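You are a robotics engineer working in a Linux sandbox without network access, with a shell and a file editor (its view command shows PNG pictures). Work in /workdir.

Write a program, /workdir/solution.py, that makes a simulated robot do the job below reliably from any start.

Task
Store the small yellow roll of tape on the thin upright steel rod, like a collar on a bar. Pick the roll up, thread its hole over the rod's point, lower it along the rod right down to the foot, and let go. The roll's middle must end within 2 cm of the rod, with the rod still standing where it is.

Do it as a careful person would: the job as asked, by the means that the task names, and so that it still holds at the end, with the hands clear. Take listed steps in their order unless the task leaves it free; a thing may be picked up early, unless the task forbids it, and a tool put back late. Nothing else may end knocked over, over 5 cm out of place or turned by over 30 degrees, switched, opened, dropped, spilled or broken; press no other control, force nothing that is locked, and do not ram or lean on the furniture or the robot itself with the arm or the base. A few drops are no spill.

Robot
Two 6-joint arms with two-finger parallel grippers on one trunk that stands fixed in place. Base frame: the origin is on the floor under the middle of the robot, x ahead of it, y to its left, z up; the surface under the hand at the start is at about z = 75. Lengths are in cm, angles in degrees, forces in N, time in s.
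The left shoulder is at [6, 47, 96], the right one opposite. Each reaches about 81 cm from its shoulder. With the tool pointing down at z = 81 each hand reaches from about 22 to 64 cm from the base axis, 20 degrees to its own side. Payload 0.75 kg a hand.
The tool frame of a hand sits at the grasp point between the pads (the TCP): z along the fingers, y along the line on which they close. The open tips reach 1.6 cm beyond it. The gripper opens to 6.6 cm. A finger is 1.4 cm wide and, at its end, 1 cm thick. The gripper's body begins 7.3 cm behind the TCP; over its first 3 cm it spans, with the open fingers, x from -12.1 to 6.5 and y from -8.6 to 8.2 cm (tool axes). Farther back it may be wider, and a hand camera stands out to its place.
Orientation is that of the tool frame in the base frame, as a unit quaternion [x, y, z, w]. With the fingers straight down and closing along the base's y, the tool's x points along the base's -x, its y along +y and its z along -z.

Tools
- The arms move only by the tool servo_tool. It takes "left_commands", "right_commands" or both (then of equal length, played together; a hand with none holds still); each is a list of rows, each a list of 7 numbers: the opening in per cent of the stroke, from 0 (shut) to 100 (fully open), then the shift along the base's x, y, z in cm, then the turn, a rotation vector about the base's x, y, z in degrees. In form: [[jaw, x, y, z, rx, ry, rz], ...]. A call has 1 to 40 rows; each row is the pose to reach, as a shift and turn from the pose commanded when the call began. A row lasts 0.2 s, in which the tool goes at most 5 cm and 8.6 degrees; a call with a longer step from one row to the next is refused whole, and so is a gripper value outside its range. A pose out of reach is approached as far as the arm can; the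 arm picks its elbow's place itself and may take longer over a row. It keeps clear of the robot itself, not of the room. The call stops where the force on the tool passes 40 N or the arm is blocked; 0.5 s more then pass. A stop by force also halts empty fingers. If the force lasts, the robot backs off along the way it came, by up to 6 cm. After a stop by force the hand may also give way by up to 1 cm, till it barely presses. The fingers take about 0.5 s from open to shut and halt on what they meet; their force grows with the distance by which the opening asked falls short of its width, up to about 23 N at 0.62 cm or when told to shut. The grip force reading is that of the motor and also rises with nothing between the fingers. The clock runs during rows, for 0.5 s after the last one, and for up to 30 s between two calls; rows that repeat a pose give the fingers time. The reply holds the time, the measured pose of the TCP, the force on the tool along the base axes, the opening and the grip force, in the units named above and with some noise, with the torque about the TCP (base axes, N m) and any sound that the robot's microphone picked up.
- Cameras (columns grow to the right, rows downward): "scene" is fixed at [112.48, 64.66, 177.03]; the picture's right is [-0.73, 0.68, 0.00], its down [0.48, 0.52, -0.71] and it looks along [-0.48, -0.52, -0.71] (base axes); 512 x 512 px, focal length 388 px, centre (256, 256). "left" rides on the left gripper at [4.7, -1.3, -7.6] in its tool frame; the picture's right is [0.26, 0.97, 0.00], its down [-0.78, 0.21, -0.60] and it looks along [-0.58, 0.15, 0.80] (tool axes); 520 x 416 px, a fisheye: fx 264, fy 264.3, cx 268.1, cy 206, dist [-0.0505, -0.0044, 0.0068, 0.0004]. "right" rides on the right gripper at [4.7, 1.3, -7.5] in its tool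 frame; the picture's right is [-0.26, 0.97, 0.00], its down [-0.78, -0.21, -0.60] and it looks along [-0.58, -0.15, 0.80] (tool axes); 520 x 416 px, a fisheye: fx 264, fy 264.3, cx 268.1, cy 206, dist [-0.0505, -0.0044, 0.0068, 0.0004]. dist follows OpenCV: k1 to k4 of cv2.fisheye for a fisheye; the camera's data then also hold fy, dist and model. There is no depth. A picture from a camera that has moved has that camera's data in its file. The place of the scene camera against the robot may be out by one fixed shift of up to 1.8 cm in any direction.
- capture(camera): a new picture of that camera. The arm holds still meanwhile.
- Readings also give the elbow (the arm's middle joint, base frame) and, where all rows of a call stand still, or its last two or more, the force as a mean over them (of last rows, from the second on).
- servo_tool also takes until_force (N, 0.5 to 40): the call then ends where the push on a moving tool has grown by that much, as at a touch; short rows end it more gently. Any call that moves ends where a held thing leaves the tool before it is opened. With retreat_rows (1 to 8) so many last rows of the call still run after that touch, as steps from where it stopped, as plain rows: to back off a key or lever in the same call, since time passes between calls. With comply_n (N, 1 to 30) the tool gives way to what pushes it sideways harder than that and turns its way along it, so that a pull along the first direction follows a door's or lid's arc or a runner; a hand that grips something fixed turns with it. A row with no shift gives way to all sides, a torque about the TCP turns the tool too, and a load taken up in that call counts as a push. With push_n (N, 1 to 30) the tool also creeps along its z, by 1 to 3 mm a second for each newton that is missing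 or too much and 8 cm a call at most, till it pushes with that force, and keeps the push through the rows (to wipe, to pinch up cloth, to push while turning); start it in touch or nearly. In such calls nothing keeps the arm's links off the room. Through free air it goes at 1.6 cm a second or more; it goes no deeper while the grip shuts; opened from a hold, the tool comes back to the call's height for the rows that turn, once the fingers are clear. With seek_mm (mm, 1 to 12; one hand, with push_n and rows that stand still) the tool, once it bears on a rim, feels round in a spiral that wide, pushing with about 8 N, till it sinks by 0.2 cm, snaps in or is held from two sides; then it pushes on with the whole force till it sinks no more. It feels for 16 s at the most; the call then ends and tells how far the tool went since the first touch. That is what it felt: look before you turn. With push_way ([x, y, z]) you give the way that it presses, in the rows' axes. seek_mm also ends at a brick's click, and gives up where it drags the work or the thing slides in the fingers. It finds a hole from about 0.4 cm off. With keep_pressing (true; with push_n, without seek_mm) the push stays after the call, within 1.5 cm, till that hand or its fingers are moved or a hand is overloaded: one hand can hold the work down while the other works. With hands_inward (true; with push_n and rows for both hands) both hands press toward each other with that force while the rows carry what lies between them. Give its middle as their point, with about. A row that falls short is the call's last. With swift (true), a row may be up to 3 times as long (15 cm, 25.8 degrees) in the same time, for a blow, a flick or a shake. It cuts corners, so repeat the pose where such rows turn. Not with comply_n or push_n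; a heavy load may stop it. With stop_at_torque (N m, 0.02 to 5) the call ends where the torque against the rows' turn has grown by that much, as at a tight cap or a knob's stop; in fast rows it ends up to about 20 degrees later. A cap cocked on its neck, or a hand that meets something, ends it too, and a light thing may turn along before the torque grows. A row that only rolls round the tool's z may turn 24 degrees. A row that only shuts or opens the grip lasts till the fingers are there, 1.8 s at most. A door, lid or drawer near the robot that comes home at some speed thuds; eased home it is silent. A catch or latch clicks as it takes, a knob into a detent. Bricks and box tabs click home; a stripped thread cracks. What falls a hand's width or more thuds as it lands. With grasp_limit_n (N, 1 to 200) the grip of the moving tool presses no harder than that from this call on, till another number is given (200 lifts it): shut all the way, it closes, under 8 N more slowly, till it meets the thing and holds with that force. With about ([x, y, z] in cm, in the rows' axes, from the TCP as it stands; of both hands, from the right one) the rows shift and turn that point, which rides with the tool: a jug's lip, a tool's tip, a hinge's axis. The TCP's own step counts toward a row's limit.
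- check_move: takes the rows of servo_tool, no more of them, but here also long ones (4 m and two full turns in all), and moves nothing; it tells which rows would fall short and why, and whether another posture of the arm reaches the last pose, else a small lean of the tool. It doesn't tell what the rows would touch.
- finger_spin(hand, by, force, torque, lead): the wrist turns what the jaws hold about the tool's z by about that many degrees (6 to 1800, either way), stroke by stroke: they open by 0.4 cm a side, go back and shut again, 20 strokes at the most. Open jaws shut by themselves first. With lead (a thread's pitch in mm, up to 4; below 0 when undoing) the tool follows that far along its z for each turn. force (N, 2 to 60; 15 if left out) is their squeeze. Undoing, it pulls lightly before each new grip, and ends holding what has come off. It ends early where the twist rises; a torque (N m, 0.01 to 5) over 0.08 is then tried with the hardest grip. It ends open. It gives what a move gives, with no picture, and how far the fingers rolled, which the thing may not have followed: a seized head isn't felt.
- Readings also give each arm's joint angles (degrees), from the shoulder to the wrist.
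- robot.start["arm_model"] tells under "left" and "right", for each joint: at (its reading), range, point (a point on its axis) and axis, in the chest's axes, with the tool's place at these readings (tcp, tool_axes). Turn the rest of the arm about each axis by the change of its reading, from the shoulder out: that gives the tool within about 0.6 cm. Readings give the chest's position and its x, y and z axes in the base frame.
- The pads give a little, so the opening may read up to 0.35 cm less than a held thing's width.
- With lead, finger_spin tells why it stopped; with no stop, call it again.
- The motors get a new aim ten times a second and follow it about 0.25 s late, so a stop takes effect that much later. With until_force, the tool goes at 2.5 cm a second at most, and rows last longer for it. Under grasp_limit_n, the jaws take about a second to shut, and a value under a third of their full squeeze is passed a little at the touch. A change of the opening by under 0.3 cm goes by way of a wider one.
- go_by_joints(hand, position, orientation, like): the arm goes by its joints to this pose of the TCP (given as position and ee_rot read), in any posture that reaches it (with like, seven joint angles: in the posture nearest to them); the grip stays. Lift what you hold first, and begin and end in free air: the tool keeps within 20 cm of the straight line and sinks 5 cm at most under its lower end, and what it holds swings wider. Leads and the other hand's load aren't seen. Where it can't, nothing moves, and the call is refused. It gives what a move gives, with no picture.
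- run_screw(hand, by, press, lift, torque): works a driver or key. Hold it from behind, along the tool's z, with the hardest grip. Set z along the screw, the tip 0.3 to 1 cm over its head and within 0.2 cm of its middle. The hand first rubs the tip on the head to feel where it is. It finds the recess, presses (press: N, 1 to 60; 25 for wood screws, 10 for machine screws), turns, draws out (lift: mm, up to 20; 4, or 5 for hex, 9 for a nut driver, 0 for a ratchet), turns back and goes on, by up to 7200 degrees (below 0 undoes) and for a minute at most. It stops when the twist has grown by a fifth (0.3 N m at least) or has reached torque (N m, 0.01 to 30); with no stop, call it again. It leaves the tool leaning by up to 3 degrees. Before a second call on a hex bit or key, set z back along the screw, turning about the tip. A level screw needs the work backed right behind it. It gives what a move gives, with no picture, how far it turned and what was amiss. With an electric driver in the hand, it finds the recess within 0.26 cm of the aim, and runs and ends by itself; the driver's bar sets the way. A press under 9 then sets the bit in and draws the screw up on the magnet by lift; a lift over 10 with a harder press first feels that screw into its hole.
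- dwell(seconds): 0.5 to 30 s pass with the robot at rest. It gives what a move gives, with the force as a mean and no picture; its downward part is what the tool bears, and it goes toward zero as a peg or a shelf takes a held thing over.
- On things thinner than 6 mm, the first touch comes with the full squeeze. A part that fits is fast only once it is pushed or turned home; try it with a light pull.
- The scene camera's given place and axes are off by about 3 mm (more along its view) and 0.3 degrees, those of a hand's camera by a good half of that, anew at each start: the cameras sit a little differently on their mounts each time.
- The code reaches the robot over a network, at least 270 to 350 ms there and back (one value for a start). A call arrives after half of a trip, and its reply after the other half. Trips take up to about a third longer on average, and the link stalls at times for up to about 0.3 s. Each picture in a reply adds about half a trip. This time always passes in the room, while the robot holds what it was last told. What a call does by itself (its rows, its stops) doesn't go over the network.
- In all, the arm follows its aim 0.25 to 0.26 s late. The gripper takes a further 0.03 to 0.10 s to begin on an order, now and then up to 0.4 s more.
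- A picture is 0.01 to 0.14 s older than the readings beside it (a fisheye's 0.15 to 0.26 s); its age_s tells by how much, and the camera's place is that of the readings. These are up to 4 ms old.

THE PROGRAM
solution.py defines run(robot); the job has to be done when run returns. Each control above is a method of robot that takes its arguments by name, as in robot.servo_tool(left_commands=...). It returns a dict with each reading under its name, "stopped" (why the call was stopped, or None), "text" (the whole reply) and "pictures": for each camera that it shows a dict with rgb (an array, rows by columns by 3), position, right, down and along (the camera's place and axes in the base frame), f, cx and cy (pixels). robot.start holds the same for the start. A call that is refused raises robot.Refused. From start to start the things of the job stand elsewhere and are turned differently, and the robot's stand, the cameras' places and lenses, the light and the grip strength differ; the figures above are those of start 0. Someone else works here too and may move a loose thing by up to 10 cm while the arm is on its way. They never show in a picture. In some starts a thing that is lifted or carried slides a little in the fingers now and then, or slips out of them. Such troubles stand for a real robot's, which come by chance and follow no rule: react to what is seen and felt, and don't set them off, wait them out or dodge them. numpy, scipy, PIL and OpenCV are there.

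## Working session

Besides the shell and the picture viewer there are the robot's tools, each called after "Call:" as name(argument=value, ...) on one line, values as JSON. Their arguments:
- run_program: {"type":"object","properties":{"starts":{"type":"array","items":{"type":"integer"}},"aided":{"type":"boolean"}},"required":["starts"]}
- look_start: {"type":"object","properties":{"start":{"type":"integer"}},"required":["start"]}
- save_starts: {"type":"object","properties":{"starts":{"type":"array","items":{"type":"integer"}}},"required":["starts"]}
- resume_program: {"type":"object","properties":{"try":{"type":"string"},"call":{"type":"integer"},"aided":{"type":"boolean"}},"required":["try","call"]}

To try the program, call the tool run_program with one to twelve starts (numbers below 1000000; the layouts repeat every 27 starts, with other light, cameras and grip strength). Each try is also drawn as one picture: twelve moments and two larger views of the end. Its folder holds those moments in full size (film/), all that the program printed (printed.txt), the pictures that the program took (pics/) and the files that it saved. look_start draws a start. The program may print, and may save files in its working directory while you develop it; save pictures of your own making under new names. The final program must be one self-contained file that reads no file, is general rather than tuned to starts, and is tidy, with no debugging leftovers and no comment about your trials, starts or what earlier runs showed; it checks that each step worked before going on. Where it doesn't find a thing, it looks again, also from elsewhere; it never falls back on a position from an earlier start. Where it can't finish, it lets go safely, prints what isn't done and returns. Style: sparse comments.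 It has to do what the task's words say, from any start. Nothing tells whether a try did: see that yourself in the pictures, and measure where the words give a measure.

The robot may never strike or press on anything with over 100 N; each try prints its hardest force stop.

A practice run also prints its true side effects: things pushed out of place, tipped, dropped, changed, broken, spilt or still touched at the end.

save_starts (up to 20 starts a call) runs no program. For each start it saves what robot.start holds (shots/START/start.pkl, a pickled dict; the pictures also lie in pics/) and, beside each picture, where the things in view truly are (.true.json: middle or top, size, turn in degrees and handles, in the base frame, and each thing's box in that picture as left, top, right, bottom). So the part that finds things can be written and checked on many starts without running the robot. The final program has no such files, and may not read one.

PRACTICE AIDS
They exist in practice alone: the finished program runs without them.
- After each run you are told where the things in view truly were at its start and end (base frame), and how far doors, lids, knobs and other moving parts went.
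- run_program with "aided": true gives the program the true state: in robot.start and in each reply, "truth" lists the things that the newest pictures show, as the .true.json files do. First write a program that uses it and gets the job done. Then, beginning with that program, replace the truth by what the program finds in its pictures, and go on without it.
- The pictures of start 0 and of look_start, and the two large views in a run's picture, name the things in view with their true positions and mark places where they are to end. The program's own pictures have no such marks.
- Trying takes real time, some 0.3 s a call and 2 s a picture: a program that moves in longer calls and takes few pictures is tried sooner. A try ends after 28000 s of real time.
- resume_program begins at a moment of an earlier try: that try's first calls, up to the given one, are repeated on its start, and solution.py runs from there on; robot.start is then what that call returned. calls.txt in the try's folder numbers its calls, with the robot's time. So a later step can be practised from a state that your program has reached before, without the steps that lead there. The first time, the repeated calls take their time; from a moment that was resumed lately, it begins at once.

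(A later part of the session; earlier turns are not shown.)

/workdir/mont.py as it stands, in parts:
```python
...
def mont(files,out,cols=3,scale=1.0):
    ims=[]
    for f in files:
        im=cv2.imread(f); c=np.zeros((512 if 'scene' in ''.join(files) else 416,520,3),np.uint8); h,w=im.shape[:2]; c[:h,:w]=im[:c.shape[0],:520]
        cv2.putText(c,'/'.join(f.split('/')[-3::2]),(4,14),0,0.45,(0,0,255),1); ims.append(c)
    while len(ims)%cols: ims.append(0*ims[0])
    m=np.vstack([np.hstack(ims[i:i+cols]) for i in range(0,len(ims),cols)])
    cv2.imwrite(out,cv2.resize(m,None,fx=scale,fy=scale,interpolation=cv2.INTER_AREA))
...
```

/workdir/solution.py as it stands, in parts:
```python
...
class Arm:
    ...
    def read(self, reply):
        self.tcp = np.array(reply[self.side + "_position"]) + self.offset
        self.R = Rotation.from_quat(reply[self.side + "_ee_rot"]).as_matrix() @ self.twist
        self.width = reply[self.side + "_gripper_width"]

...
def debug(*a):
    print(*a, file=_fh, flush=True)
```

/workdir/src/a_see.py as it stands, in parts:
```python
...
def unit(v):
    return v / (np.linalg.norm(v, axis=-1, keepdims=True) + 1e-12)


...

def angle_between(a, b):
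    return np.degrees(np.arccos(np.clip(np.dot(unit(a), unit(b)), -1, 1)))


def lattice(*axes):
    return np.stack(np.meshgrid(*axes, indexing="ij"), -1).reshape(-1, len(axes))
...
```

```bash
cd /workdir && cp -r src src_v5 && cat > final.py <<'EOF'
import re
text = "".join(open(f"src/{n}.py").read() for n in ("a_see", "b_arm", "c_job"))
text = "".join(l for l in text.splitlines(True) if not l.lstrip().startswith("debug("))
open("solution.py", "w").write(text.rstrip() + "\n")
EOF
python - <<'EOF'
p="/workdir/src/a_see.py"
s=open(p).read()
old='''def angle_between(a, b):
    return np.degrees(np.arccos(np.clip(np.dot(unit(a), unit(b)), -1, 1)))


'''
assert old in s
open(p,"w").write(s.replace(old,""))
EOF
python final.py && python -c "import solution; print('ok')" && grep -n "debug\|open(\|angle_between" solution.py; python -m pyflakes solution.py 2>&1 | head
python - <<'EOF'
import ast,re,collections
src=open("/workdir/solution.py").read()
tree=ast.parse(src)
names=collections.Counter(re.findall(r"[A-Za-z_][A-Za-z_0-9]*",src))
print("used once:",[n for n in {x.name for x in ast.walk(tree) if isinstance(x,(ast.FunctionDef,ast.ClassDef))}|{x.id for x in ast.walk(tree) if isinstance(x,ast.Name)}|{x.attr for x in ast.walk(tree) if isinstance(x,ast.Attribute) and isinstance(x.ctx,ast.Store)} if names[n]==1 and n not in dir(__builtins__)])
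for f in ast.walk(tree):
    if isinstance(f,ast.FunctionDef):
        st={x.id for x in ast.walk(f) if isinstance(x,ast.Name) and isinstance(x.ctx,ast.Store)}|{a.arg for a in f.args.args}
        ld={x.id for x in ast.walk(f) if isinstance(x,ast.Name) and isinstance(x.ctx,ast.Load)}
        if st-ld-{"_","self"}: print(f.name, st-ld-{"_","self"})
print(len(src.splitlines()), max(map(len,src.splitlines())))
EOF
grep -n "#" solution.py
```

```text
ok
python3.13: No module named pyflakes
used once: ['run']
1006 120
103:# ---------------------------------------------------------------- the table's grid of holes
195:# ---------------------------------------------------------------- the rod and the blue roll
237:# ---------------------------------------------------------------- the yellow roll
276:    # The edges in turn: the wall's two sides, its far end, its rim, the face's outline, the core, the hole.
380:# ---------------------------------------------------------------- the arms
382:# yaw is the hand's heading about the vertical, lean its angle from straight down.
388:# SHUT gives the full squeeze on the roll, yet can't pinch the rod should the roll slip out.
394:# The open hand as boxes in the tool's axes: x from, x to, half width in y, z from, z to.
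580:# ---------------------------------------------------------------- the job
584:# Stations on the way to the roll, as (back, up) from the grip. The later ones lie on one
585:# line, so that no joint turns back and friction keeps the arm's lag the same.
587:# Headings measured from the line shoulder-roll. Leaning along that line itself, the wrist
588:# would pass through its straight position, where the arm can't follow.
590:# Steeper grips serve to fetch the roll out of a tight place; it is then gripped anew.
595:# Nearer than this, the roll is drawn in over the table as it is lifted.
610:        # The scene camera's place is less sure than the arms': move the map to agree with them.
636:    # ------------------------------------------------------------ looking
723:    # ------------------------------------------------------------ planning
793:    # ------------------------------------------------------------ steps
```

Call:
run_program(starts=[111,112,122,132,133,114,135,137,144,151,154,161])

```text
start 111: the program ran to its end; ended at 103 s after 46 calls; force stops 0; side effects: none; picture: runs/014_start111/film.png
truly, at the start (base frame, cm): insulating tape middle [25.2, -7.3, 75.9], turned 107.0 degrees; welding table top top [60.0, 5.0, 75.0], turned -90.0 degrees; masking tape middle [41.3, -17.5, 76.2], turned -90.0 degrees; thin pointed rod middle [58.0, 16.2, 81.9], turned -90.0 degrees
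truly, at the end (base frame, cm): insulating tape middle [57.9, 16.2, 76.7], turned -167.0 degrees; welding table top top [60.0, 5.0, 75.0], turned -90.0 degrees; masking tape middle [41.3, -17.5, 76.2], turned -90.0 degrees
done: the roll lies round the rod, on its foot

start 112: the program ran to its end; ended at 107 s after 47 calls; force stops 0; side effects: none; picture: runs/014_start112/film.png
truly, at the start (base frame, cm): insulating tape middle [22.4, -2.0, 75.9], turned 1.0 degrees; welding table top top [60.0, -5.0, 75.0], turned -90.0 degrees; masking tape middle [51.0, -20.3, 76.2], turned -90.0 degrees; thin pointed rod middle [55.0, 21.1, 81.9], turned -90.0 degrees; gas nozzle middle [77.4, -25.9, 76.1], turned -19.0 degrees
truly, at the end (base frame, cm): insulating tape middle [55.2, 20.9, 76.7], turned 108.0 degrees; welding table top top [60.0, -5.0, 75.0], turned -90.0 degrees; masking tape middle [51.0, -20.3, 76.2], turned -90.0 degrees; thin pointed rod middle [55.0, 21.1, 81.8], turned -90.0 degrees
done: the roll lies round the rod, on its foot

start 122: the program ran to its end; ended at 101 s after 47 calls; force stops 0; side effects: none; picture: runs/014_start122/film.png
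truly, at the start (base frame, cm): insulating tape middle [22.8, -9.8, 75.9], turned 99.0 degrees; welding table top top [60.0, 0.0, 75.0], turned -90.0 degrees; masking tape middle [41.2, -22.0, 76.2], turned -90.0 degrees; thin pointed rod middle [51.6, 12.0, 81.9], turned -90.0 degrees
truly, at the end (base frame, cm): insulating tape middle [51.6, 11.7, 76.7], turned 178.0 degrees; welding table top top [60.0, 0.0, 75.0], turned -90.0 degrees; masking tape middle [41.2, -22.0, 76.2], turned -90.0 degrees
done: the roll lies round the rod, on its foot

start 132: the program ran to its end; ended at 104 s after 46 calls; force stops 0; side effects: none; picture: runs/014_start132/film.png
truly, at the start (base frame, cm): insulating tape middle [25.1, 3.3, 75.9], turned 71.0 degrees; welding table top top [60.0, 5.0, 75.0], turned -90.0 degrees; thin pointed rod middle [41.6, 19.5, 81.9], turned -90.0 degrees; masking tape middle [40.7, -17.0, 76.2], turned -90.0 degrees
truly, at the end (base frame, cm): insulating tape middle [41.9, 19.6, 76.7], turned -150.0 degrees; welding table top top [60.0, 5.0, 75.0], turned -90.0 degrees; thin pointed rod middle [41.6, 19.5, 81.8], turned -90.0 degrees; masking tape middle [40.7, -17.0, 76.2], turned -90.0 degrees
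done: the roll lies round the rod, on its foot

start 133: the program ran to its end; ended at 224 s after 112 calls; force stops 0; side effects: none; picture: runs/014_start133/film.png
truly, at the start (base frame, cm): insulating tape middle [25.4, -0.7, 75.9], turned 165.0 degrees; welding table top top [60.0, -20.0, 75.0], turned -90.0 degrees; thin pointed rod middle [41.8, 2.1, 81.9], turned -90.0 degrees; masking tape middle [51.5, -23.8, 76.2], turned -90.0 degrees
truly, at the end (base frame, cm): insulating tape middle [42.1, 2.0, 76.7], turned -141.0 degrees; welding table top top [60.0, -20.0, 75.0], turned -90.0 degrees; masking tape middle [51.5, -23.8, 76.2], turned -90.0 degrees
trying again: the roll slipped out
trying again: the roll sits badly in the fingers
done: the roll lies round the rod, on its foot

start 114: the program ran to its end; ended at 99 s after 46 calls; force stops 0; side effects: none; picture: runs/014_start114/film.png
truly, at the start (base frame, cm): insulating tape middle [45.6, -6.8, 75.9], turned 111.0 degrees; welding table top top [60.0, 5.0, 75.0], turned -90.0 degrees; thin pointed rod middle [48.5, 7.9, 81.9], turned -90.0 degrees; masking tape middle [51.0, -29.7, 76.2], turned -90.0 degrees
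truly, at the end (base frame, cm): insulating tape middle [48.4, 7.8, 76.7], turned 76.0 degrees; welding table top top [60.0, 5.0, 75.0], turned -90.0 degrees; masking tape middle [51.0, -29.7, 76.2], turned -90.0 degrees
done: the roll lies round the rod, on its foot

start 135: the program ran to its end; ended at 189 s after 94 calls; force stops 0; side effects: none; picture: runs/014_start135/film.png
truly, at the start (base frame, cm): insulating tape middle [38.8, -26.1, 75.9], turned 80.0 degrees; welding table top top [65.0, 5.0, 75.0], turned -90.0 degrees; thin pointed rod middle [50.5, 13.7, 81.9], turned -90.0 degrees; masking tape middle [56.0, -33.7, 76.2], turned -90.0 degrees
truly, at the end (base frame, cm): insulating tape middle [50.7, 13.8, 76.7], turned 109.0 degrees; welding table top top [65.0, 5.0, 75.0], turned -90.0 degrees; masking tape middle [56.0, -33.7, 76.2], turned -90.0 degrees; thin pointed rod middle [50.5, 13.7, 81.8], turned -90.0 degrees
trying again: the roll has been moved
done: the roll lies round the rod, on its foot

start 137: the program ran to its end; ended at 125 s after 59 calls; force stops 0; side effects: none; picture: runs/014_start137/film.png
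truly, at the start (base frame, cm): insulating tape middle [31.4, 15.5, 75.9], turned 26.0 degrees; welding table top top [60.0, 0.0, 75.0], turned -90.0 degrees; thin pointed rod middle [41.7, 15.0, 81.9], turned -90.0 degrees; masking tape middle [51.0, -8.3, 76.2], turned -90.0 degrees
truly, at the end (base frame, cm): insulating tape middle [41.7, 15.0, 76.7], turned 118.0 degrees; welding table top top [60.0, 0.0, 75.0], turned -90.0 degrees; thin pointed rod middle [41.7, 15.0, 81.8], turned -90.0 degrees
trying again: the roll has been moved
done: the roll lies round the rod, on its foot

start 144: the program ran to its end; ended at 95 s after 47 calls; force stops 0; side effects: none; picture: runs/014_start144/film.png
truly, at the start (base frame, cm): insulating tape middle [39.8, 7.0, 75.9], turned 6.0 degrees; welding table top top [65.0, 0.0, 75.0], turned -90.0 degrees; masking tape middle [56.0, -8.7, 76.2], turned -90.0 degrees; thin pointed rod middle [63.2, 13.6, 81.9], turned -90.0 degrees
truly, at the end (base frame, cm): insulating tape middle [63.1, 13.5, 76.7], turned 71.0 degrees; welding table top top [65.0, 0.0, 75.0], turned -90.0 degrees
done: the roll lies round the rod, on its foot

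start 151: the program ran to its end; ended at 170 s after 82 calls; force stops 0; side effects: none; picture: runs/014_start151/film.png
truly, at the start (base frame, cm): insulating tape middle [25.7, -13.4, 75.9], turned -162.0 degrees; welding table top top [60.0, 0.0, 75.0], turned -90.0 degrees; thin pointed rod middle [44.5, 17.7, 81.9], turned -90.0 degrees; masking tape middle [51.0, -32.2, 76.2], turned -90.0 degrees; gas nozzle middle [77.4, -20.9, 76.1], turned -19.0 degrees
truly, at the end (base frame, cm): insulating tape middle [44.7, 17.7, 76.7], turned 86.0 degrees; welding table top top [60.0, 0.0, 75.0], turned -90.0 degrees; masking tape middle [51.0, -32.2, 76.2], turned -90.0 degrees; thin pointed rod middle [44.5, 17.7, 81.8], turned -90.0 degrees
done: the roll lies round the rod, on its foot

start 154: the program ran to its end; ended at 99 s after 49 calls; force stops 0; side effects: none; picture: runs/014_start154/film.png
truly, at the start (base frame, cm): insulating tape middle [30.4, -18.8, 75.9], turned -6.0 degrees; welding table top top [60.0, -5.0, 75.0], turned -90.0 degrees; thin pointed rod middle [47.2, 3.2, 81.9], turned -90.0 degrees; masking tape middle [58.8, -27.0, 76.2], turned -90.0 degrees; gas nozzle middle [77.4, -25.9, 76.1], turned -19.0 degrees
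truly, at the end (base frame, cm): insulating tape middle [47.2, 3.6, 76.7], turned -86.0 degrees; welding table top top [60.0, -5.0, 75.0], turned -90.0 degrees; masking tape middle [58.8, -27.0, 76.2], turned -90.0 degrees
done: the roll lies round the rod, on its foot

start 161: the program ran to its end; ended at 165 s after 82 calls; force stops 0; side effects: none; picture: runs/014_start161/film.png
truly, at the start (base frame, cm): insulating tape middle [43.8, -23.9, 75.9], turned 106.0 degrees; welding table top top [65.0, 5.0, 75.0], turned -90.0 degrees; thin pointed rod middle [51.1, 33.5, 81.9], turned -90.0 degrees; masking tape middle [56.0, -30.1, 76.2], turned -90.0 degrees
truly, at the end (base frame, cm): insulating tape middle [51.2, 33.1, 76.7], turned -148.0 degrees; welding table top top [65.0, 5.0, 75.0], turned -90.0 degrees; thin pointed rod middle [51.1, 33.5, 81.8], turned -90.0 degrees; masking tape middle [56.0, -30.1, 76.2], turned -90.0 degrees
done: the roll lies round the rod, on its foot
```

View /workdir/runs/014_start133/film.png

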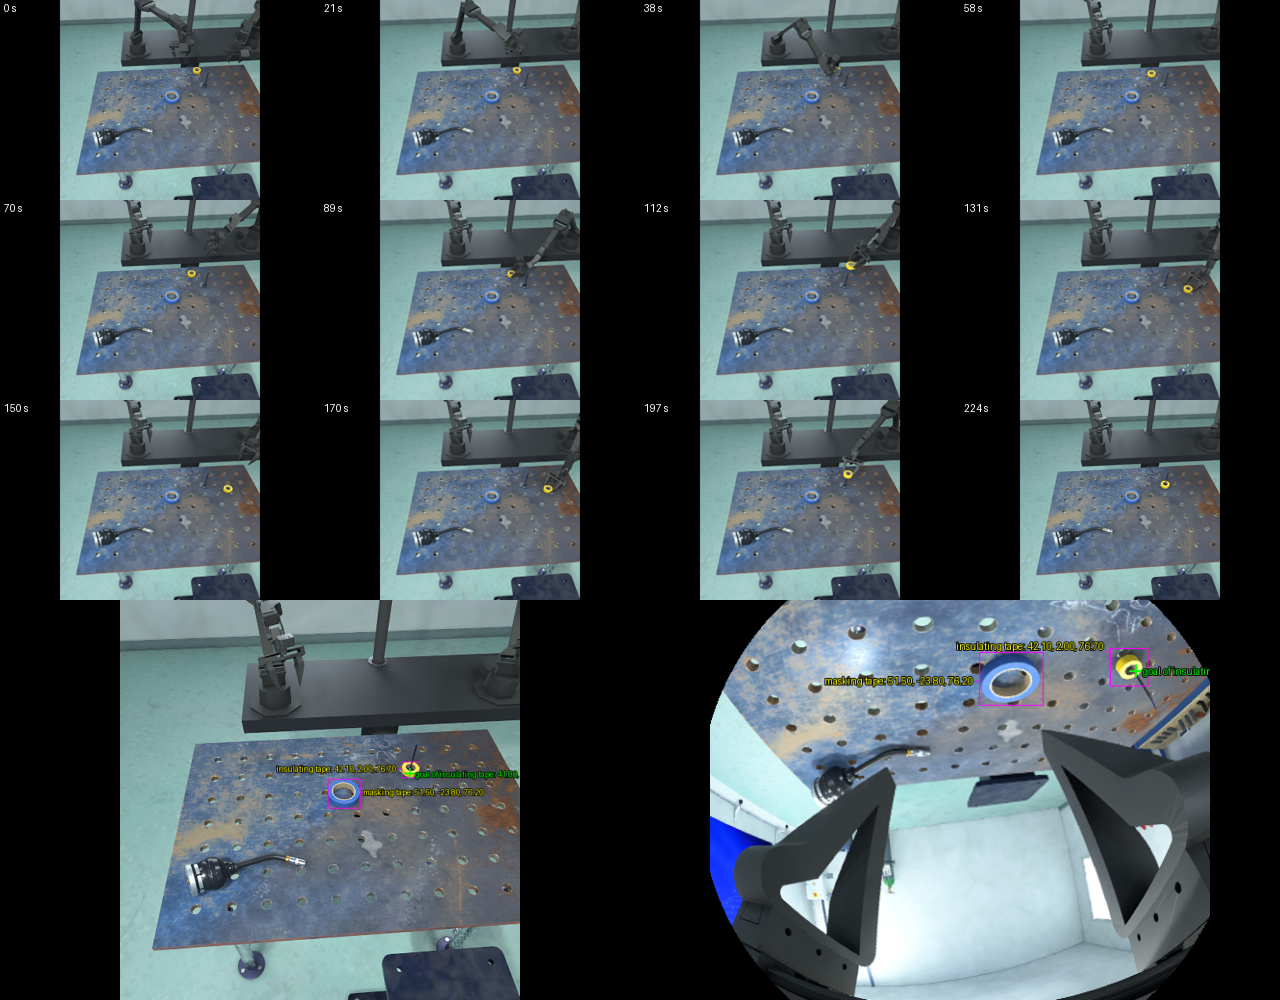

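View /workdir/runs/014_start144/film.png

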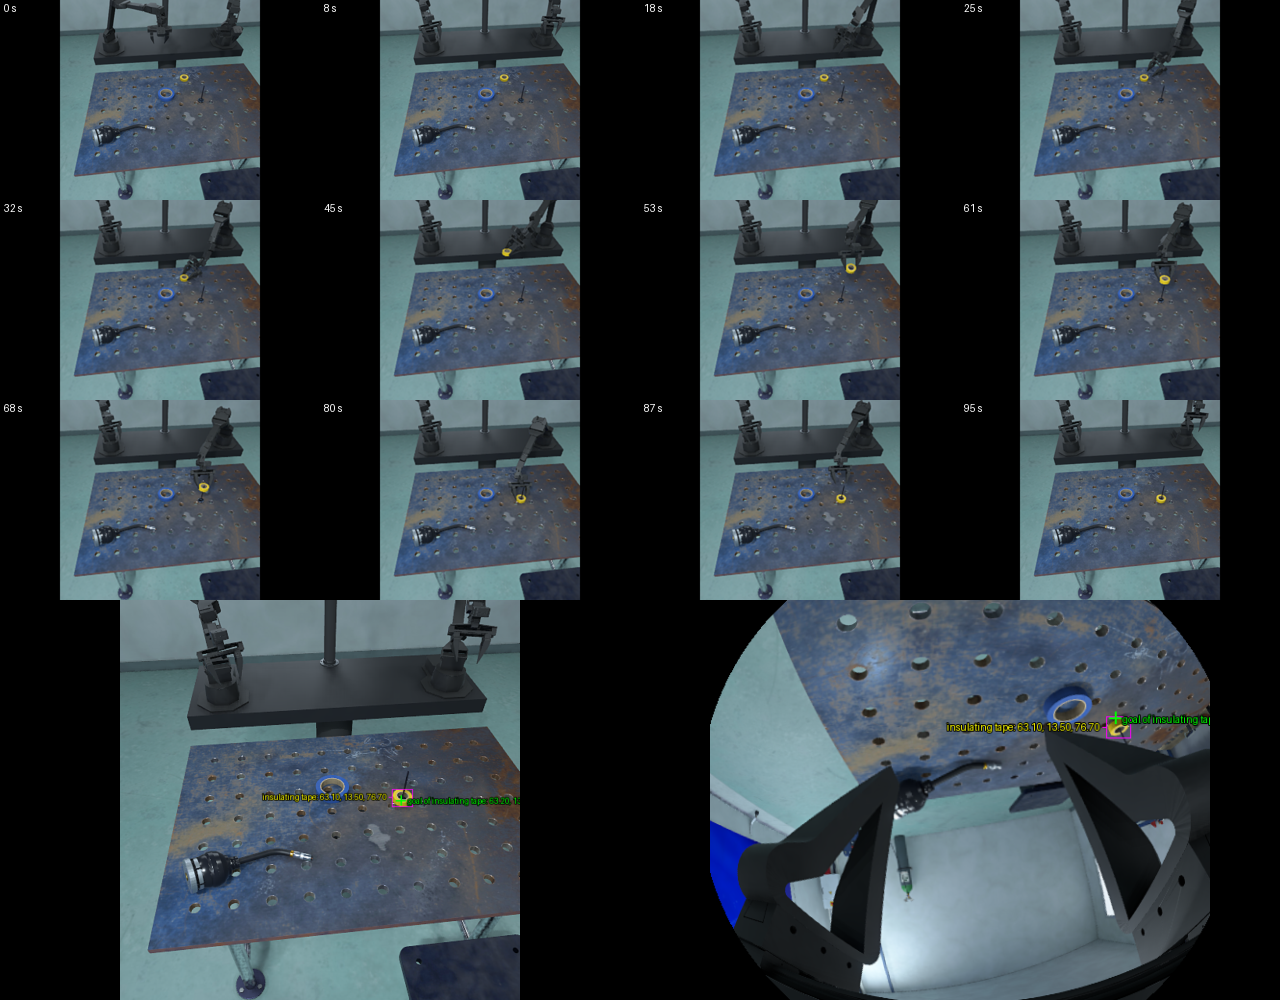

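```bash
cd /workdir && ls runs/014_start133 runs/014_start133/film; ls runs/014_start133/pics | tail -5; cat mont.py; cut -c1-160 runs/014_start133/calls.txt | head -60
```

```text
runs/014_start133:
calls.txt
film
film.png
pics
printed.txt
solution.py

runs/014_start133/film:
00_0s.png
01_21s.png
02_38s.png
03_58s.png
04_70s.png
05_89s.png
06_112s.png
07_131s.png
08_150s.png
09_170s.png
10_197s.png
11_224s.png
125_left.png
127_left.json
127_left.png
133_left.json
133_left.png
import sys,cv2,numpy as np,glob
def mont(files,out,cols=3,scale=1.0):
    ims=[]
    for f in files:
        im=cv2.imread(f); c=np.zeros((512 if 'scene' in ''.join(files) else 416,520,3),np.uint8); h,w=im.shape[:2]; c[:h,:w]=im[:c.shape[0],:520]
        cv2.putText(c,'/'.join(f.split('/')[-3::2]),(4,14),0,0.45,(0,0,255),1); ims.append(c)
    while len(ims)%cols: ims.append(0*ims[0])
    m=np.vstack([np.hstack(ims[i:i+cols]) for i in range(0,len(ims),cols)])
    cv2.imwrite(out,cv2.resize(m,None,fx=scale,fy=scale,interpolation=cv2.INTER_AREA))
if __name__=='__main__':
    run=sys.argv[1]; fs=[]
    for n in sys.argv[2:]: fs+=sorted(glob.glob(f'runs/{run}/pics/{int(n):03d}_*.png'))
    mont(fs,'pics/a.png',min(3,len(fs)))
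1 5.5 s servo_tool
2 8.0 s servo_tool
3 8.3 s capture
4 8.7 s capture
5 9.8 s capture
6 20.6 s servo_tool
7 20.9 s capture
8 22.9 s capture
9 25.2 s servo_tool
10 25.6 s capture
11 31.1 s servo_tool
12 31.4 s capture
13 34.7 s servo_tool
14 35.0 s capture
15 37.5 s servo_tool
16 37.9 s capture
17 40.5 s servo_tool
18 40.8 s capture
19 44.1 s servo_tool
20 47.1 s servo_tool
21 49.6 s servo_tool
22 52.1 s servo_tool
23 57.8 s servo_tool
24 58.0 s capture
25 58.6 s capture
26 59.6 s capture
27 68.7 s servo_tool
28 69.1 s capture
29 70.0 s capture
30 72.4 s servo_tool
31 72.7 s capture
32 76.5 s servo_tool
33 76.9 s capture
34 80.1 s servo_tool
35 80.4 s capture
36 82.9 s servo_tool
37 83.2 s capture
38 85.7 s servo_tool
39 86.0 s capture
40 89.1 s servo_tool
41 92.2 s servo_tool
42 92.5 s capture
43 96.2 s servo_tool
44 99.0 s servo_tool
45 99.3 s capture
46 102.3 s servo_tool
47 102.7 s capture
48 104.4 s capture
49 107.0 s servo_tool
50 108.8 s servo_tool
51 109.1 s capture
52 112.1 s servo_tool
53 115.0 s servo_tool
54 115.2 s capture
55 116.9 s capture
56 119.6 s servo_tool
57 119.9 s capture
58 123.8 s servo_tool
59 124.1 s capture
60 126.8 s servo_tool
```

```bash
cd /workdir && cat > ends.py <<'EOF'
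import sys,glob
from mont import mont
fs=[sorted(glob.glob(d+'/pics/*.png'))[-1] for d in sorted(glob.glob(f'runs/{sys.argv[1]}_*'))]
mont(fs,'pics/ends_%s.png'%sys.argv[1],4,0.75)
EOF
python ends.py 014; python -c "print(sorted(set(range(27))-{s%27 for s in [111,112,122,132,133,114,135,137,144,151,154,161]}))"
```

```text
[1, 5, 7, 8, 10, 11, 12, 13, 15, 17, 18, 20, 21, 22, 23]
```

View /workdir/pics/ends_014.png

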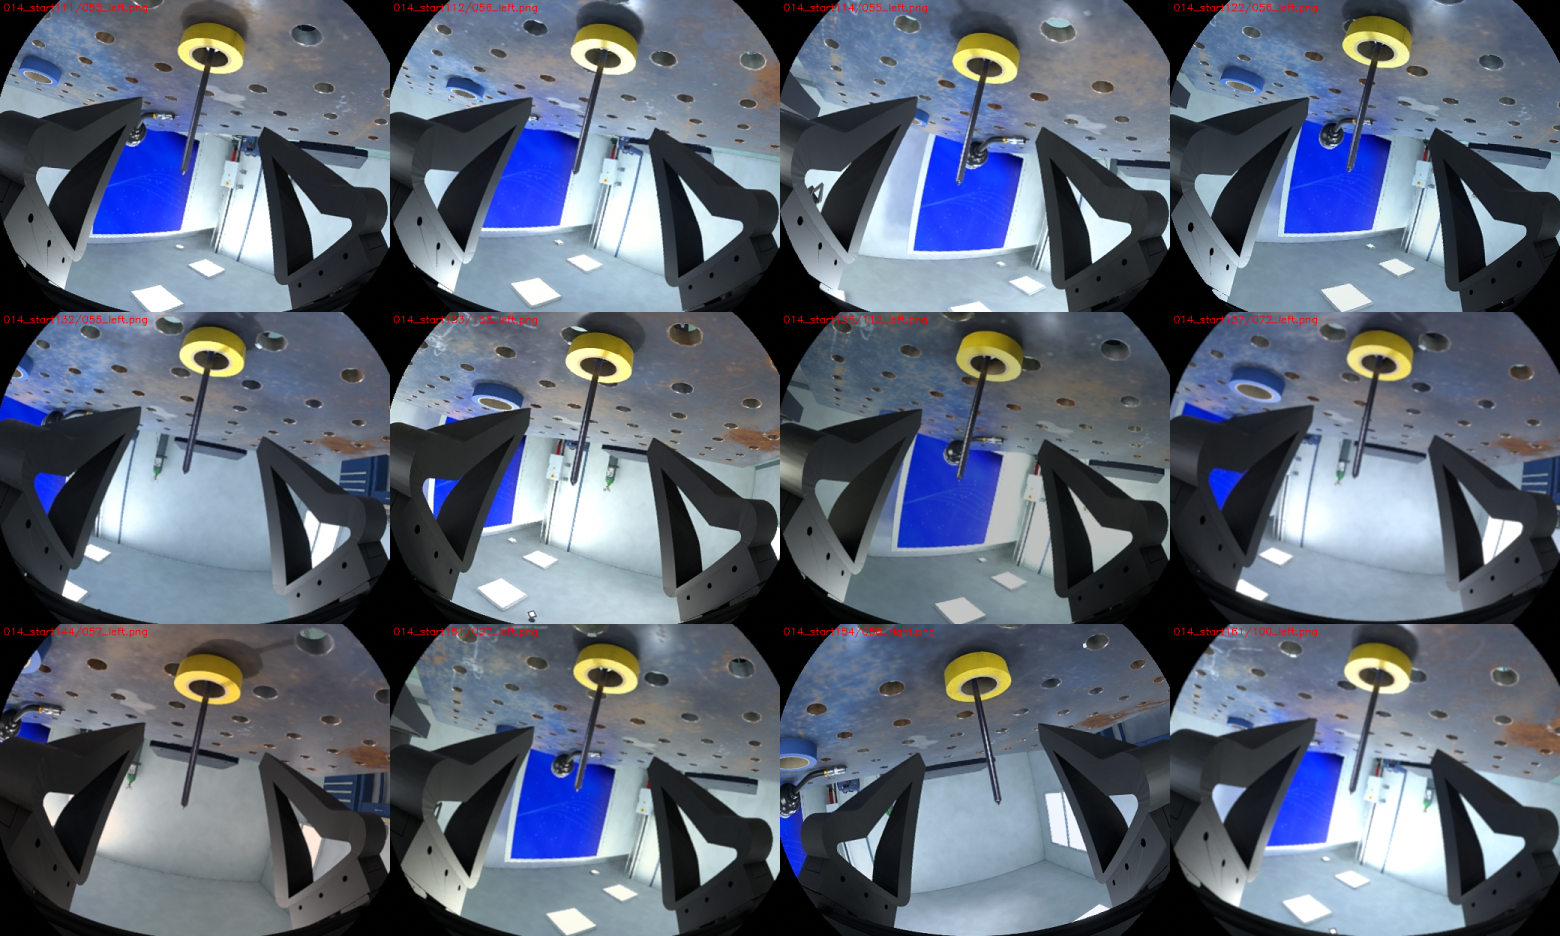

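Call:
run_program(starts=[271,275,277,278,280,281,282,283,285,287,288,290])

```text
start 271: the program ran to its end; ended at 95 s after 46 calls; force stops 0; side effects: none; picture: runs/015_start271/film.png
truly, at the start (base frame, cm): insulating tape middle [37.0, -28.5, 75.9], turned -171.0 degrees; welding table top top [60.0, 0.0, 75.0], turned -90.0 degrees; thin pointed rod middle [41.8, 5.9, 81.9], turned -90.0 degrees; masking tape middle [51.0, -38.7, 76.2], turned -90.0 degrees
truly, at the end (base frame, cm): insulating tape middle [41.6, 5.8, 76.7], turned -83.0 degrees; welding table top top [60.0, 0.0, 75.0], turned -90.0 degrees; masking tape middle [51.0, -38.7, 76.2], turned -90.0 degrees
done: the roll lies round the rod, on its foot

start 275: the program ran to its end; ended at 125 s after 59 calls; force stops 0; side effects: none; picture: runs/015_start275/film.png
truly, at the start (base frame, cm): insulating tape middle [31.1, 10.3, 75.9], turned 90.0 degrees; welding table top top [55.0, 5.0, 75.0], turned -90.0 degrees; masking tape middle [46.0, -2.8, 76.2], turned -90.0 degrees; thin pointed rod middle [50.4, 7.9, 81.9], turned -90.0 degrees
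truly, at the end (base frame, cm): insulating tape middle [50.3, 7.7, 76.7], turned 164.0 degrees; welding table top top [55.0, 5.0, 75.0], turned -90.0 degrees
trying again: the roll has been moved
done: the roll lies round the rod, on its foot

start 277: the program ran to its end; ended at 92 s after 46 calls; force stops 0; side effects: none; picture: runs/015_start277/film.png
truly, at the start (base frame, cm): insulating tape middle [29.1, -6.6, 75.9], turned -100.0 degrees; welding table top top [60.0, 0.0, 75.0], turned -90.0 degrees; thin pointed rod middle [54.7, 24.5, 81.9], turned -90.0 degrees; masking tape middle [51.5, -26.8, 76.2], turned -90.0 degrees
truly, at the end (base frame, cm): insulating tape middle [54.7, 24.5, 76.7], turned -54.0 degrees; welding table top top [60.0, 0.0, 75.0], turned -90.0 degrees; masking tape middle [51.5, -26.8, 76.2], turned -90.0 degrees; thin pointed rod middle [54.7, 24.5, 81.8], turned -90.0 degrees
done: the roll lies round the rod, on its foot

start 278: the program ran to its end; ended at 94 s after 48 calls; force stops 0; side effects: none; picture: runs/015_start278/film.png
truly, at the start (base frame, cm): insulating tape middle [45.0, -3.1, 75.9], turned 80.0 degrees; welding table top top [60.0, 0.0, 75.0], turned -90.0 degrees; thin pointed rod middle [57.9, 16.8, 81.9], turned -90.0 degrees
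truly, at the end (base frame, cm): insulating tape middle [58.1, 16.5, 76.7], turned 113.0 degrees; welding table top top [60.0, 0.0, 75.0], turned -90.0 degrees
done: the roll lies round the rod, on its foot

start 280: the program ran to its end; ended at 98 s after 48 calls; force stops 0; side effects: none; picture: runs/015_start280/film.png
truly, at the start (base frame, cm): insulating tape middle [40.0, 2.1, 75.9], turned -68.0 degrees; welding table top top [55.0, 0.0, 75.0], turned -90.0 degrees; thin pointed rod middle [40.6, 28.6, 81.9], turned -90.0 degrees; masking tape middle [49.4, -22.0, 76.2], turned -90.0 degrees
truly, at the end (base frame, cm): insulating tape middle [40.8, 28.6, 76.7], turned -65.0 degrees; welding table top top [55.0, 0.0, 75.0], turned -90.0 degrees; thin pointed rod middle [40.6, 28.6, 81.8], turned -90.0 degrees; masking tape middle [49.4, -22.0, 76.2], turned -90.0 degrees
done: the roll lies round the rod, on its foot

start 281: the program ran to its end; ended at 155 s after 81 calls; force stops 0; side effects: none; picture: runs/015_start281/film.png
truly, at the start (base frame, cm): insulating tape middle [35.0, -18.3, 75.9], turned 83.0 degrees; welding table top top [60.0, 5.0, 75.0], turned -90.0 degrees; thin pointed rod middle [47.9, 16.7, 81.9], turned -90.0 degrees; masking tape middle [51.5, -29.2, 76.2], turned -90.0 degrees
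truly, at the end (base frame, cm): insulating tape middle [48.1, 16.6, 76.7], turned 92.0 degrees; welding table top top [60.0, 5.0, 75.0], turned -90.0 degrees; masking tape middle [51.5, -29.2, 76.2], turned -90.0 degrees; thin pointed rod middle [47.9, 16.7, 81.8], turned -90.0 degrees
done: the roll lies round the rod, on its foot

start 282: the program ran to its end; ended at 173 s after 83 calls; force stops 0; side effects: none; picture: runs/015_start282/film.png
truly, at the start (base frame, cm): insulating tape middle [24.8, 10.7, 75.9], turned 87.0 degrees; welding table top top [55.0, -5.0, 75.0], turned -90.0 degrees; thin pointed rod middle [39.4, 9.5, 81.9], turned -90.0 degrees; masking tape middle [46.5, -9.2, 76.2], turned -90.0 degrees
truly, at the end (base frame, cm): insulating tape middle [39.8, 9.7, 76.7], turned 17.0 degrees; welding table top top [55.0, -5.0, 75.0], turned -90.0 degrees; thin pointed rod middle [39.4, 9.5, 81.8], turned -90.0 degrees
trying again: the roll has been moved
trying again: the roll slipped out
done: the roll lies round the rod, on its foot

start 283: the program ran to its end; ended at 91 s after 46 calls; force stops 0; side effects: none; picture: runs/015_start283/film.png
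truly, at the start (base frame, cm): insulating tape middle [32.4, -9.4, 75.9], turned -27.0 degrees; welding table top top [60.0, -5.0, 75.0], turned -90.0 degrees; masking tape middle [40.5, -26.5, 76.2], turned -90.0 degrees; thin pointed rod middle [47.9, 10.1, 81.9], turned -90.0 degrees; gas nozzle middle [77.4, -25.9, 76.1], turned -19.0 degrees
truly, at the end (base frame, cm): insulating tape middle [48.2, 9.8, 76.7], turned -3.0 degrees; welding table top top [60.0, -5.0, 75.0], turned -90.0 degrees; masking tape middle [40.5, -26.5, 76.2], turned -90.0 degrees
done: the roll lies round the rod, on its foot

start 285: the program ran to its end; ended at 100 s after 50 calls; force stops 0; side effects: none; picture: runs/015_start285/film.png
truly, at the start (base frame, cm): insulating tape middle [43.2, 2.2, 75.9], turned -80.0 degrees; welding table top top [55.0, 0.0, 75.0], turned -90.0 degrees; masking tape middle [46.0, -14.8, 76.2], turned -90.0 degrees; thin pointed rod middle [36.8, 17.1, 81.9], turned -90.0 degrees
truly, at the end (base frame, cm): insulating tape middle [36.6, 17.0, 76.7], turned -152.0 degrees; welding table top top [55.0, 0.0, 75.0], turned -90.0 degrees; thin pointed rod middle [36.8, 17.1, 81.8], turned -90.0 degrees; masking tape middle [46.0, -14.8, 76.2], turned -90.0 degrees
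done: the roll lies round the rod, on its foot

start 287: the program ran to its end; ended at 127 s after 61 calls; force stops 0; side effects: none; picture: runs/015_start287/film.png
truly, at the start (base frame, cm): insulating tape middle [32.9, 4.2, 75.9], turned -85.0 degrees; welding table top top [60.0, 0.0, 75.0], turned -90.0 degrees; masking tape middle [51.5, -17.2, 76.2], turned -90.0 degrees; thin pointed rod middle [48.3, 5.8, 81.9], turned -90.0 degrees; gas nozzle middle [77.4, -20.9, 76.1], turned -19.0 degrees
truly, at the end (base frame, cm): insulating tape middle [48.3, 5.9, 76.7], turned -47.0 degrees; welding table top top [60.0, 0.0, 75.0], turned -90.0 degrees; masking tape middle [51.5, -17.2, 76.2], turned -90.0 degrees
trying again: the roll has been moved
done: the roll lies round the rod, on its foot

start 288: the program ran to its end; ended at 91 s after 46 calls; force stops 0; side effects: none; picture: runs/015_start288/film.png
truly, at the start (base frame, cm): insulating tape middle [42.2, 14.3, 75.9], turned 81.0 degrees; welding table top top [60.0, 0.0, 75.0], turned -90.0 degrees; masking tape middle [51.0, -8.2, 76.2], turned -90.0 degrees; thin pointed rod middle [52.6, 18.5, 81.9], turned -90.0 degrees
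truly, at the end (base frame, cm): insulating tape middle [52.7, 18.3, 76.7], turned 112.0 degrees; welding table top top [60.0, 0.0, 75.0], turned -90.0 degrees; thin pointed rod middle [52.6, 18.5, 81.8], turned -90.0 degrees
done: the roll lies round the rod, on its foot

start 290: the program ran to its end; ended at 189 s after 94 calls; force stops 0; side effects: none; picture: runs/015_start290/film.png
truly, at the start (base frame, cm): insulating tape middle [25.1, -20.7, 75.9], turned -169.0 degrees; welding table top top [60.0, 0.0, 75.0], turned -90.0 degrees; thin pointed rod middle [51.3, 28.1, 81.9], turned -90.0 degrees; masking tape middle [51.0, -38.6, 76.2], turned -90.0 degrees
truly, at the end (base frame, cm): insulating tape middle [51.8, 27.8, 76.7], turned 153.0 degrees; welding table top top [60.0, 0.0, 75.0], turned -90.0 degrees; masking tape middle [51.0, -38.6, 76.2], turned -90.0 degrees; thin pointed rod middle [51.3, 28.1, 81.8], turned -90.0 degrees
trying again: the roll has been moved
done: the roll lies round the rod, on its foot
```

```bash
cd /workdir && python ends.py 015
```

```text
(no output)
```

View /workdir/pics/ends_015.png

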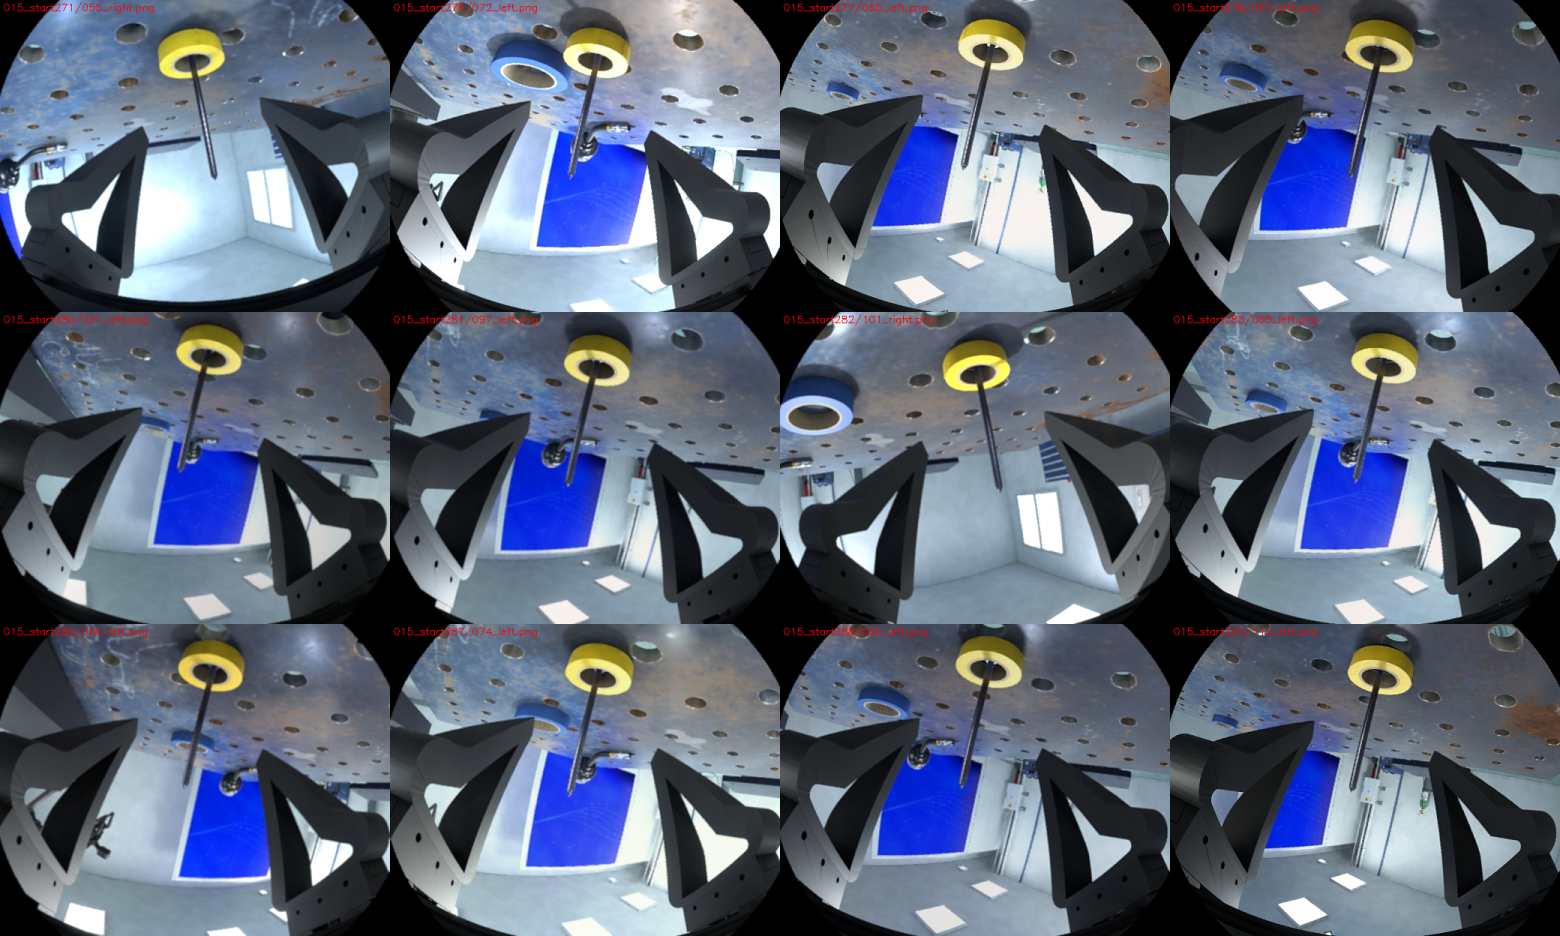

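Call:
run_program(starts=[291,292,293])

```text
start 291: the program ran to its end; ended at 169 s after 87 calls; force stops 0; side effects: none; picture: runs/016_start291/film.png
truly, at the start (base frame, cm): insulating tape middle [48.5, -23.6, 75.9], turned 84.0 degrees; welding table top top [60.0, 0.0, 75.0], turned -90.0 degrees; thin pointed rod middle [55.3, 27.3, 81.9], turned -90.0 degrees; masking tape middle [51.0, -34.9, 76.2], turned -90.0 degrees
truly, at the end (base frame, cm): insulating tape middle [55.7, 26.9, 76.7], turned -144.0 degrees; welding table top top [60.0, 0.0, 75.0], turned -90.0 degrees; masking tape middle [51.0, -34.9, 76.2], turned -90.0 degrees; thin pointed rod middle [55.3, 27.3, 81.8], turned -90.0 degrees
done: the roll lies round the rod, on its foot

start 292: the program ran to its end; ended at 160 s after 80 calls; force stops 0; side effects: none; picture: runs/016_start292/film.png
truly, at the start (base frame, cm): insulating tape middle [31.2, -11.1, 75.9], turned 4.0 degrees; welding table top top [65.0, 0.0, 75.0], turned -90.0 degrees; thin pointed rod middle [63.8, 22.3, 81.9], turned -90.0 degrees; masking tape middle [56.0, -15.0, 76.2], turned -90.0 degrees
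truly, at the end (base frame, cm): insulating tape middle [64.1, 22.0, 76.7], turned 52.0 degrees; welding table top top [65.0, 0.0, 75.0], turned -90.0 degrees
trying again: the roll slipped out
trying again: the roll has been moved
done: the roll lies round the rod, on its foot

start 293: the program ran to its end; ended at 98 s after 48 calls; force stops 0; side effects: none; picture: runs/016_start293/film.png
truly, at the start (base frame, cm): insulating tape middle [33.0, 16.7, 75.9], turned 41.0 degrees; welding table top top [60.0, -5.0, 75.0], turned -90.0 degrees; masking tape middle [51.0, -10.1, 76.2], turned -90.0 degrees; thin pointed rod middle [51.9, 20.5, 81.9], turned -90.0 degrees
truly, at the end (base frame, cm): insulating tape middle [51.6, 20.6, 76.7], turned 86.0 degrees; welding table top top [60.0, -5.0, 75.0], turned -90.0 degrees; thin pointed rod middle [51.9, 20.5, 81.8], turned -90.0 degrees
done: the roll lies round the rod, on its foot
```

```bash
cd /workdir && python ends.py 016 && cmp solution.py runs/016_start293/solution.py && cmp solution.py runs/014_start111/solution.py && echo same; grep -h "trying again" runs/01[456]_*/printed.txt | sort | uniq -c; grep -c "truth\|debug\|open(" solution.py
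```

```text
same
      7 trying again: the roll has been moved
      1 trying again: the roll sits badly in the fingers
      3 trying again: the roll slipped out
0
```

View /workdir/pics/ends_016.png

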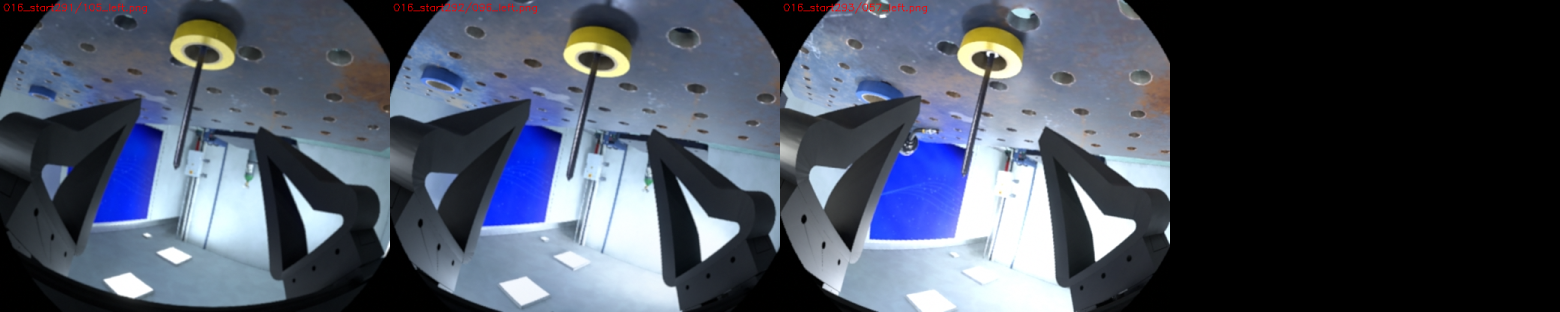

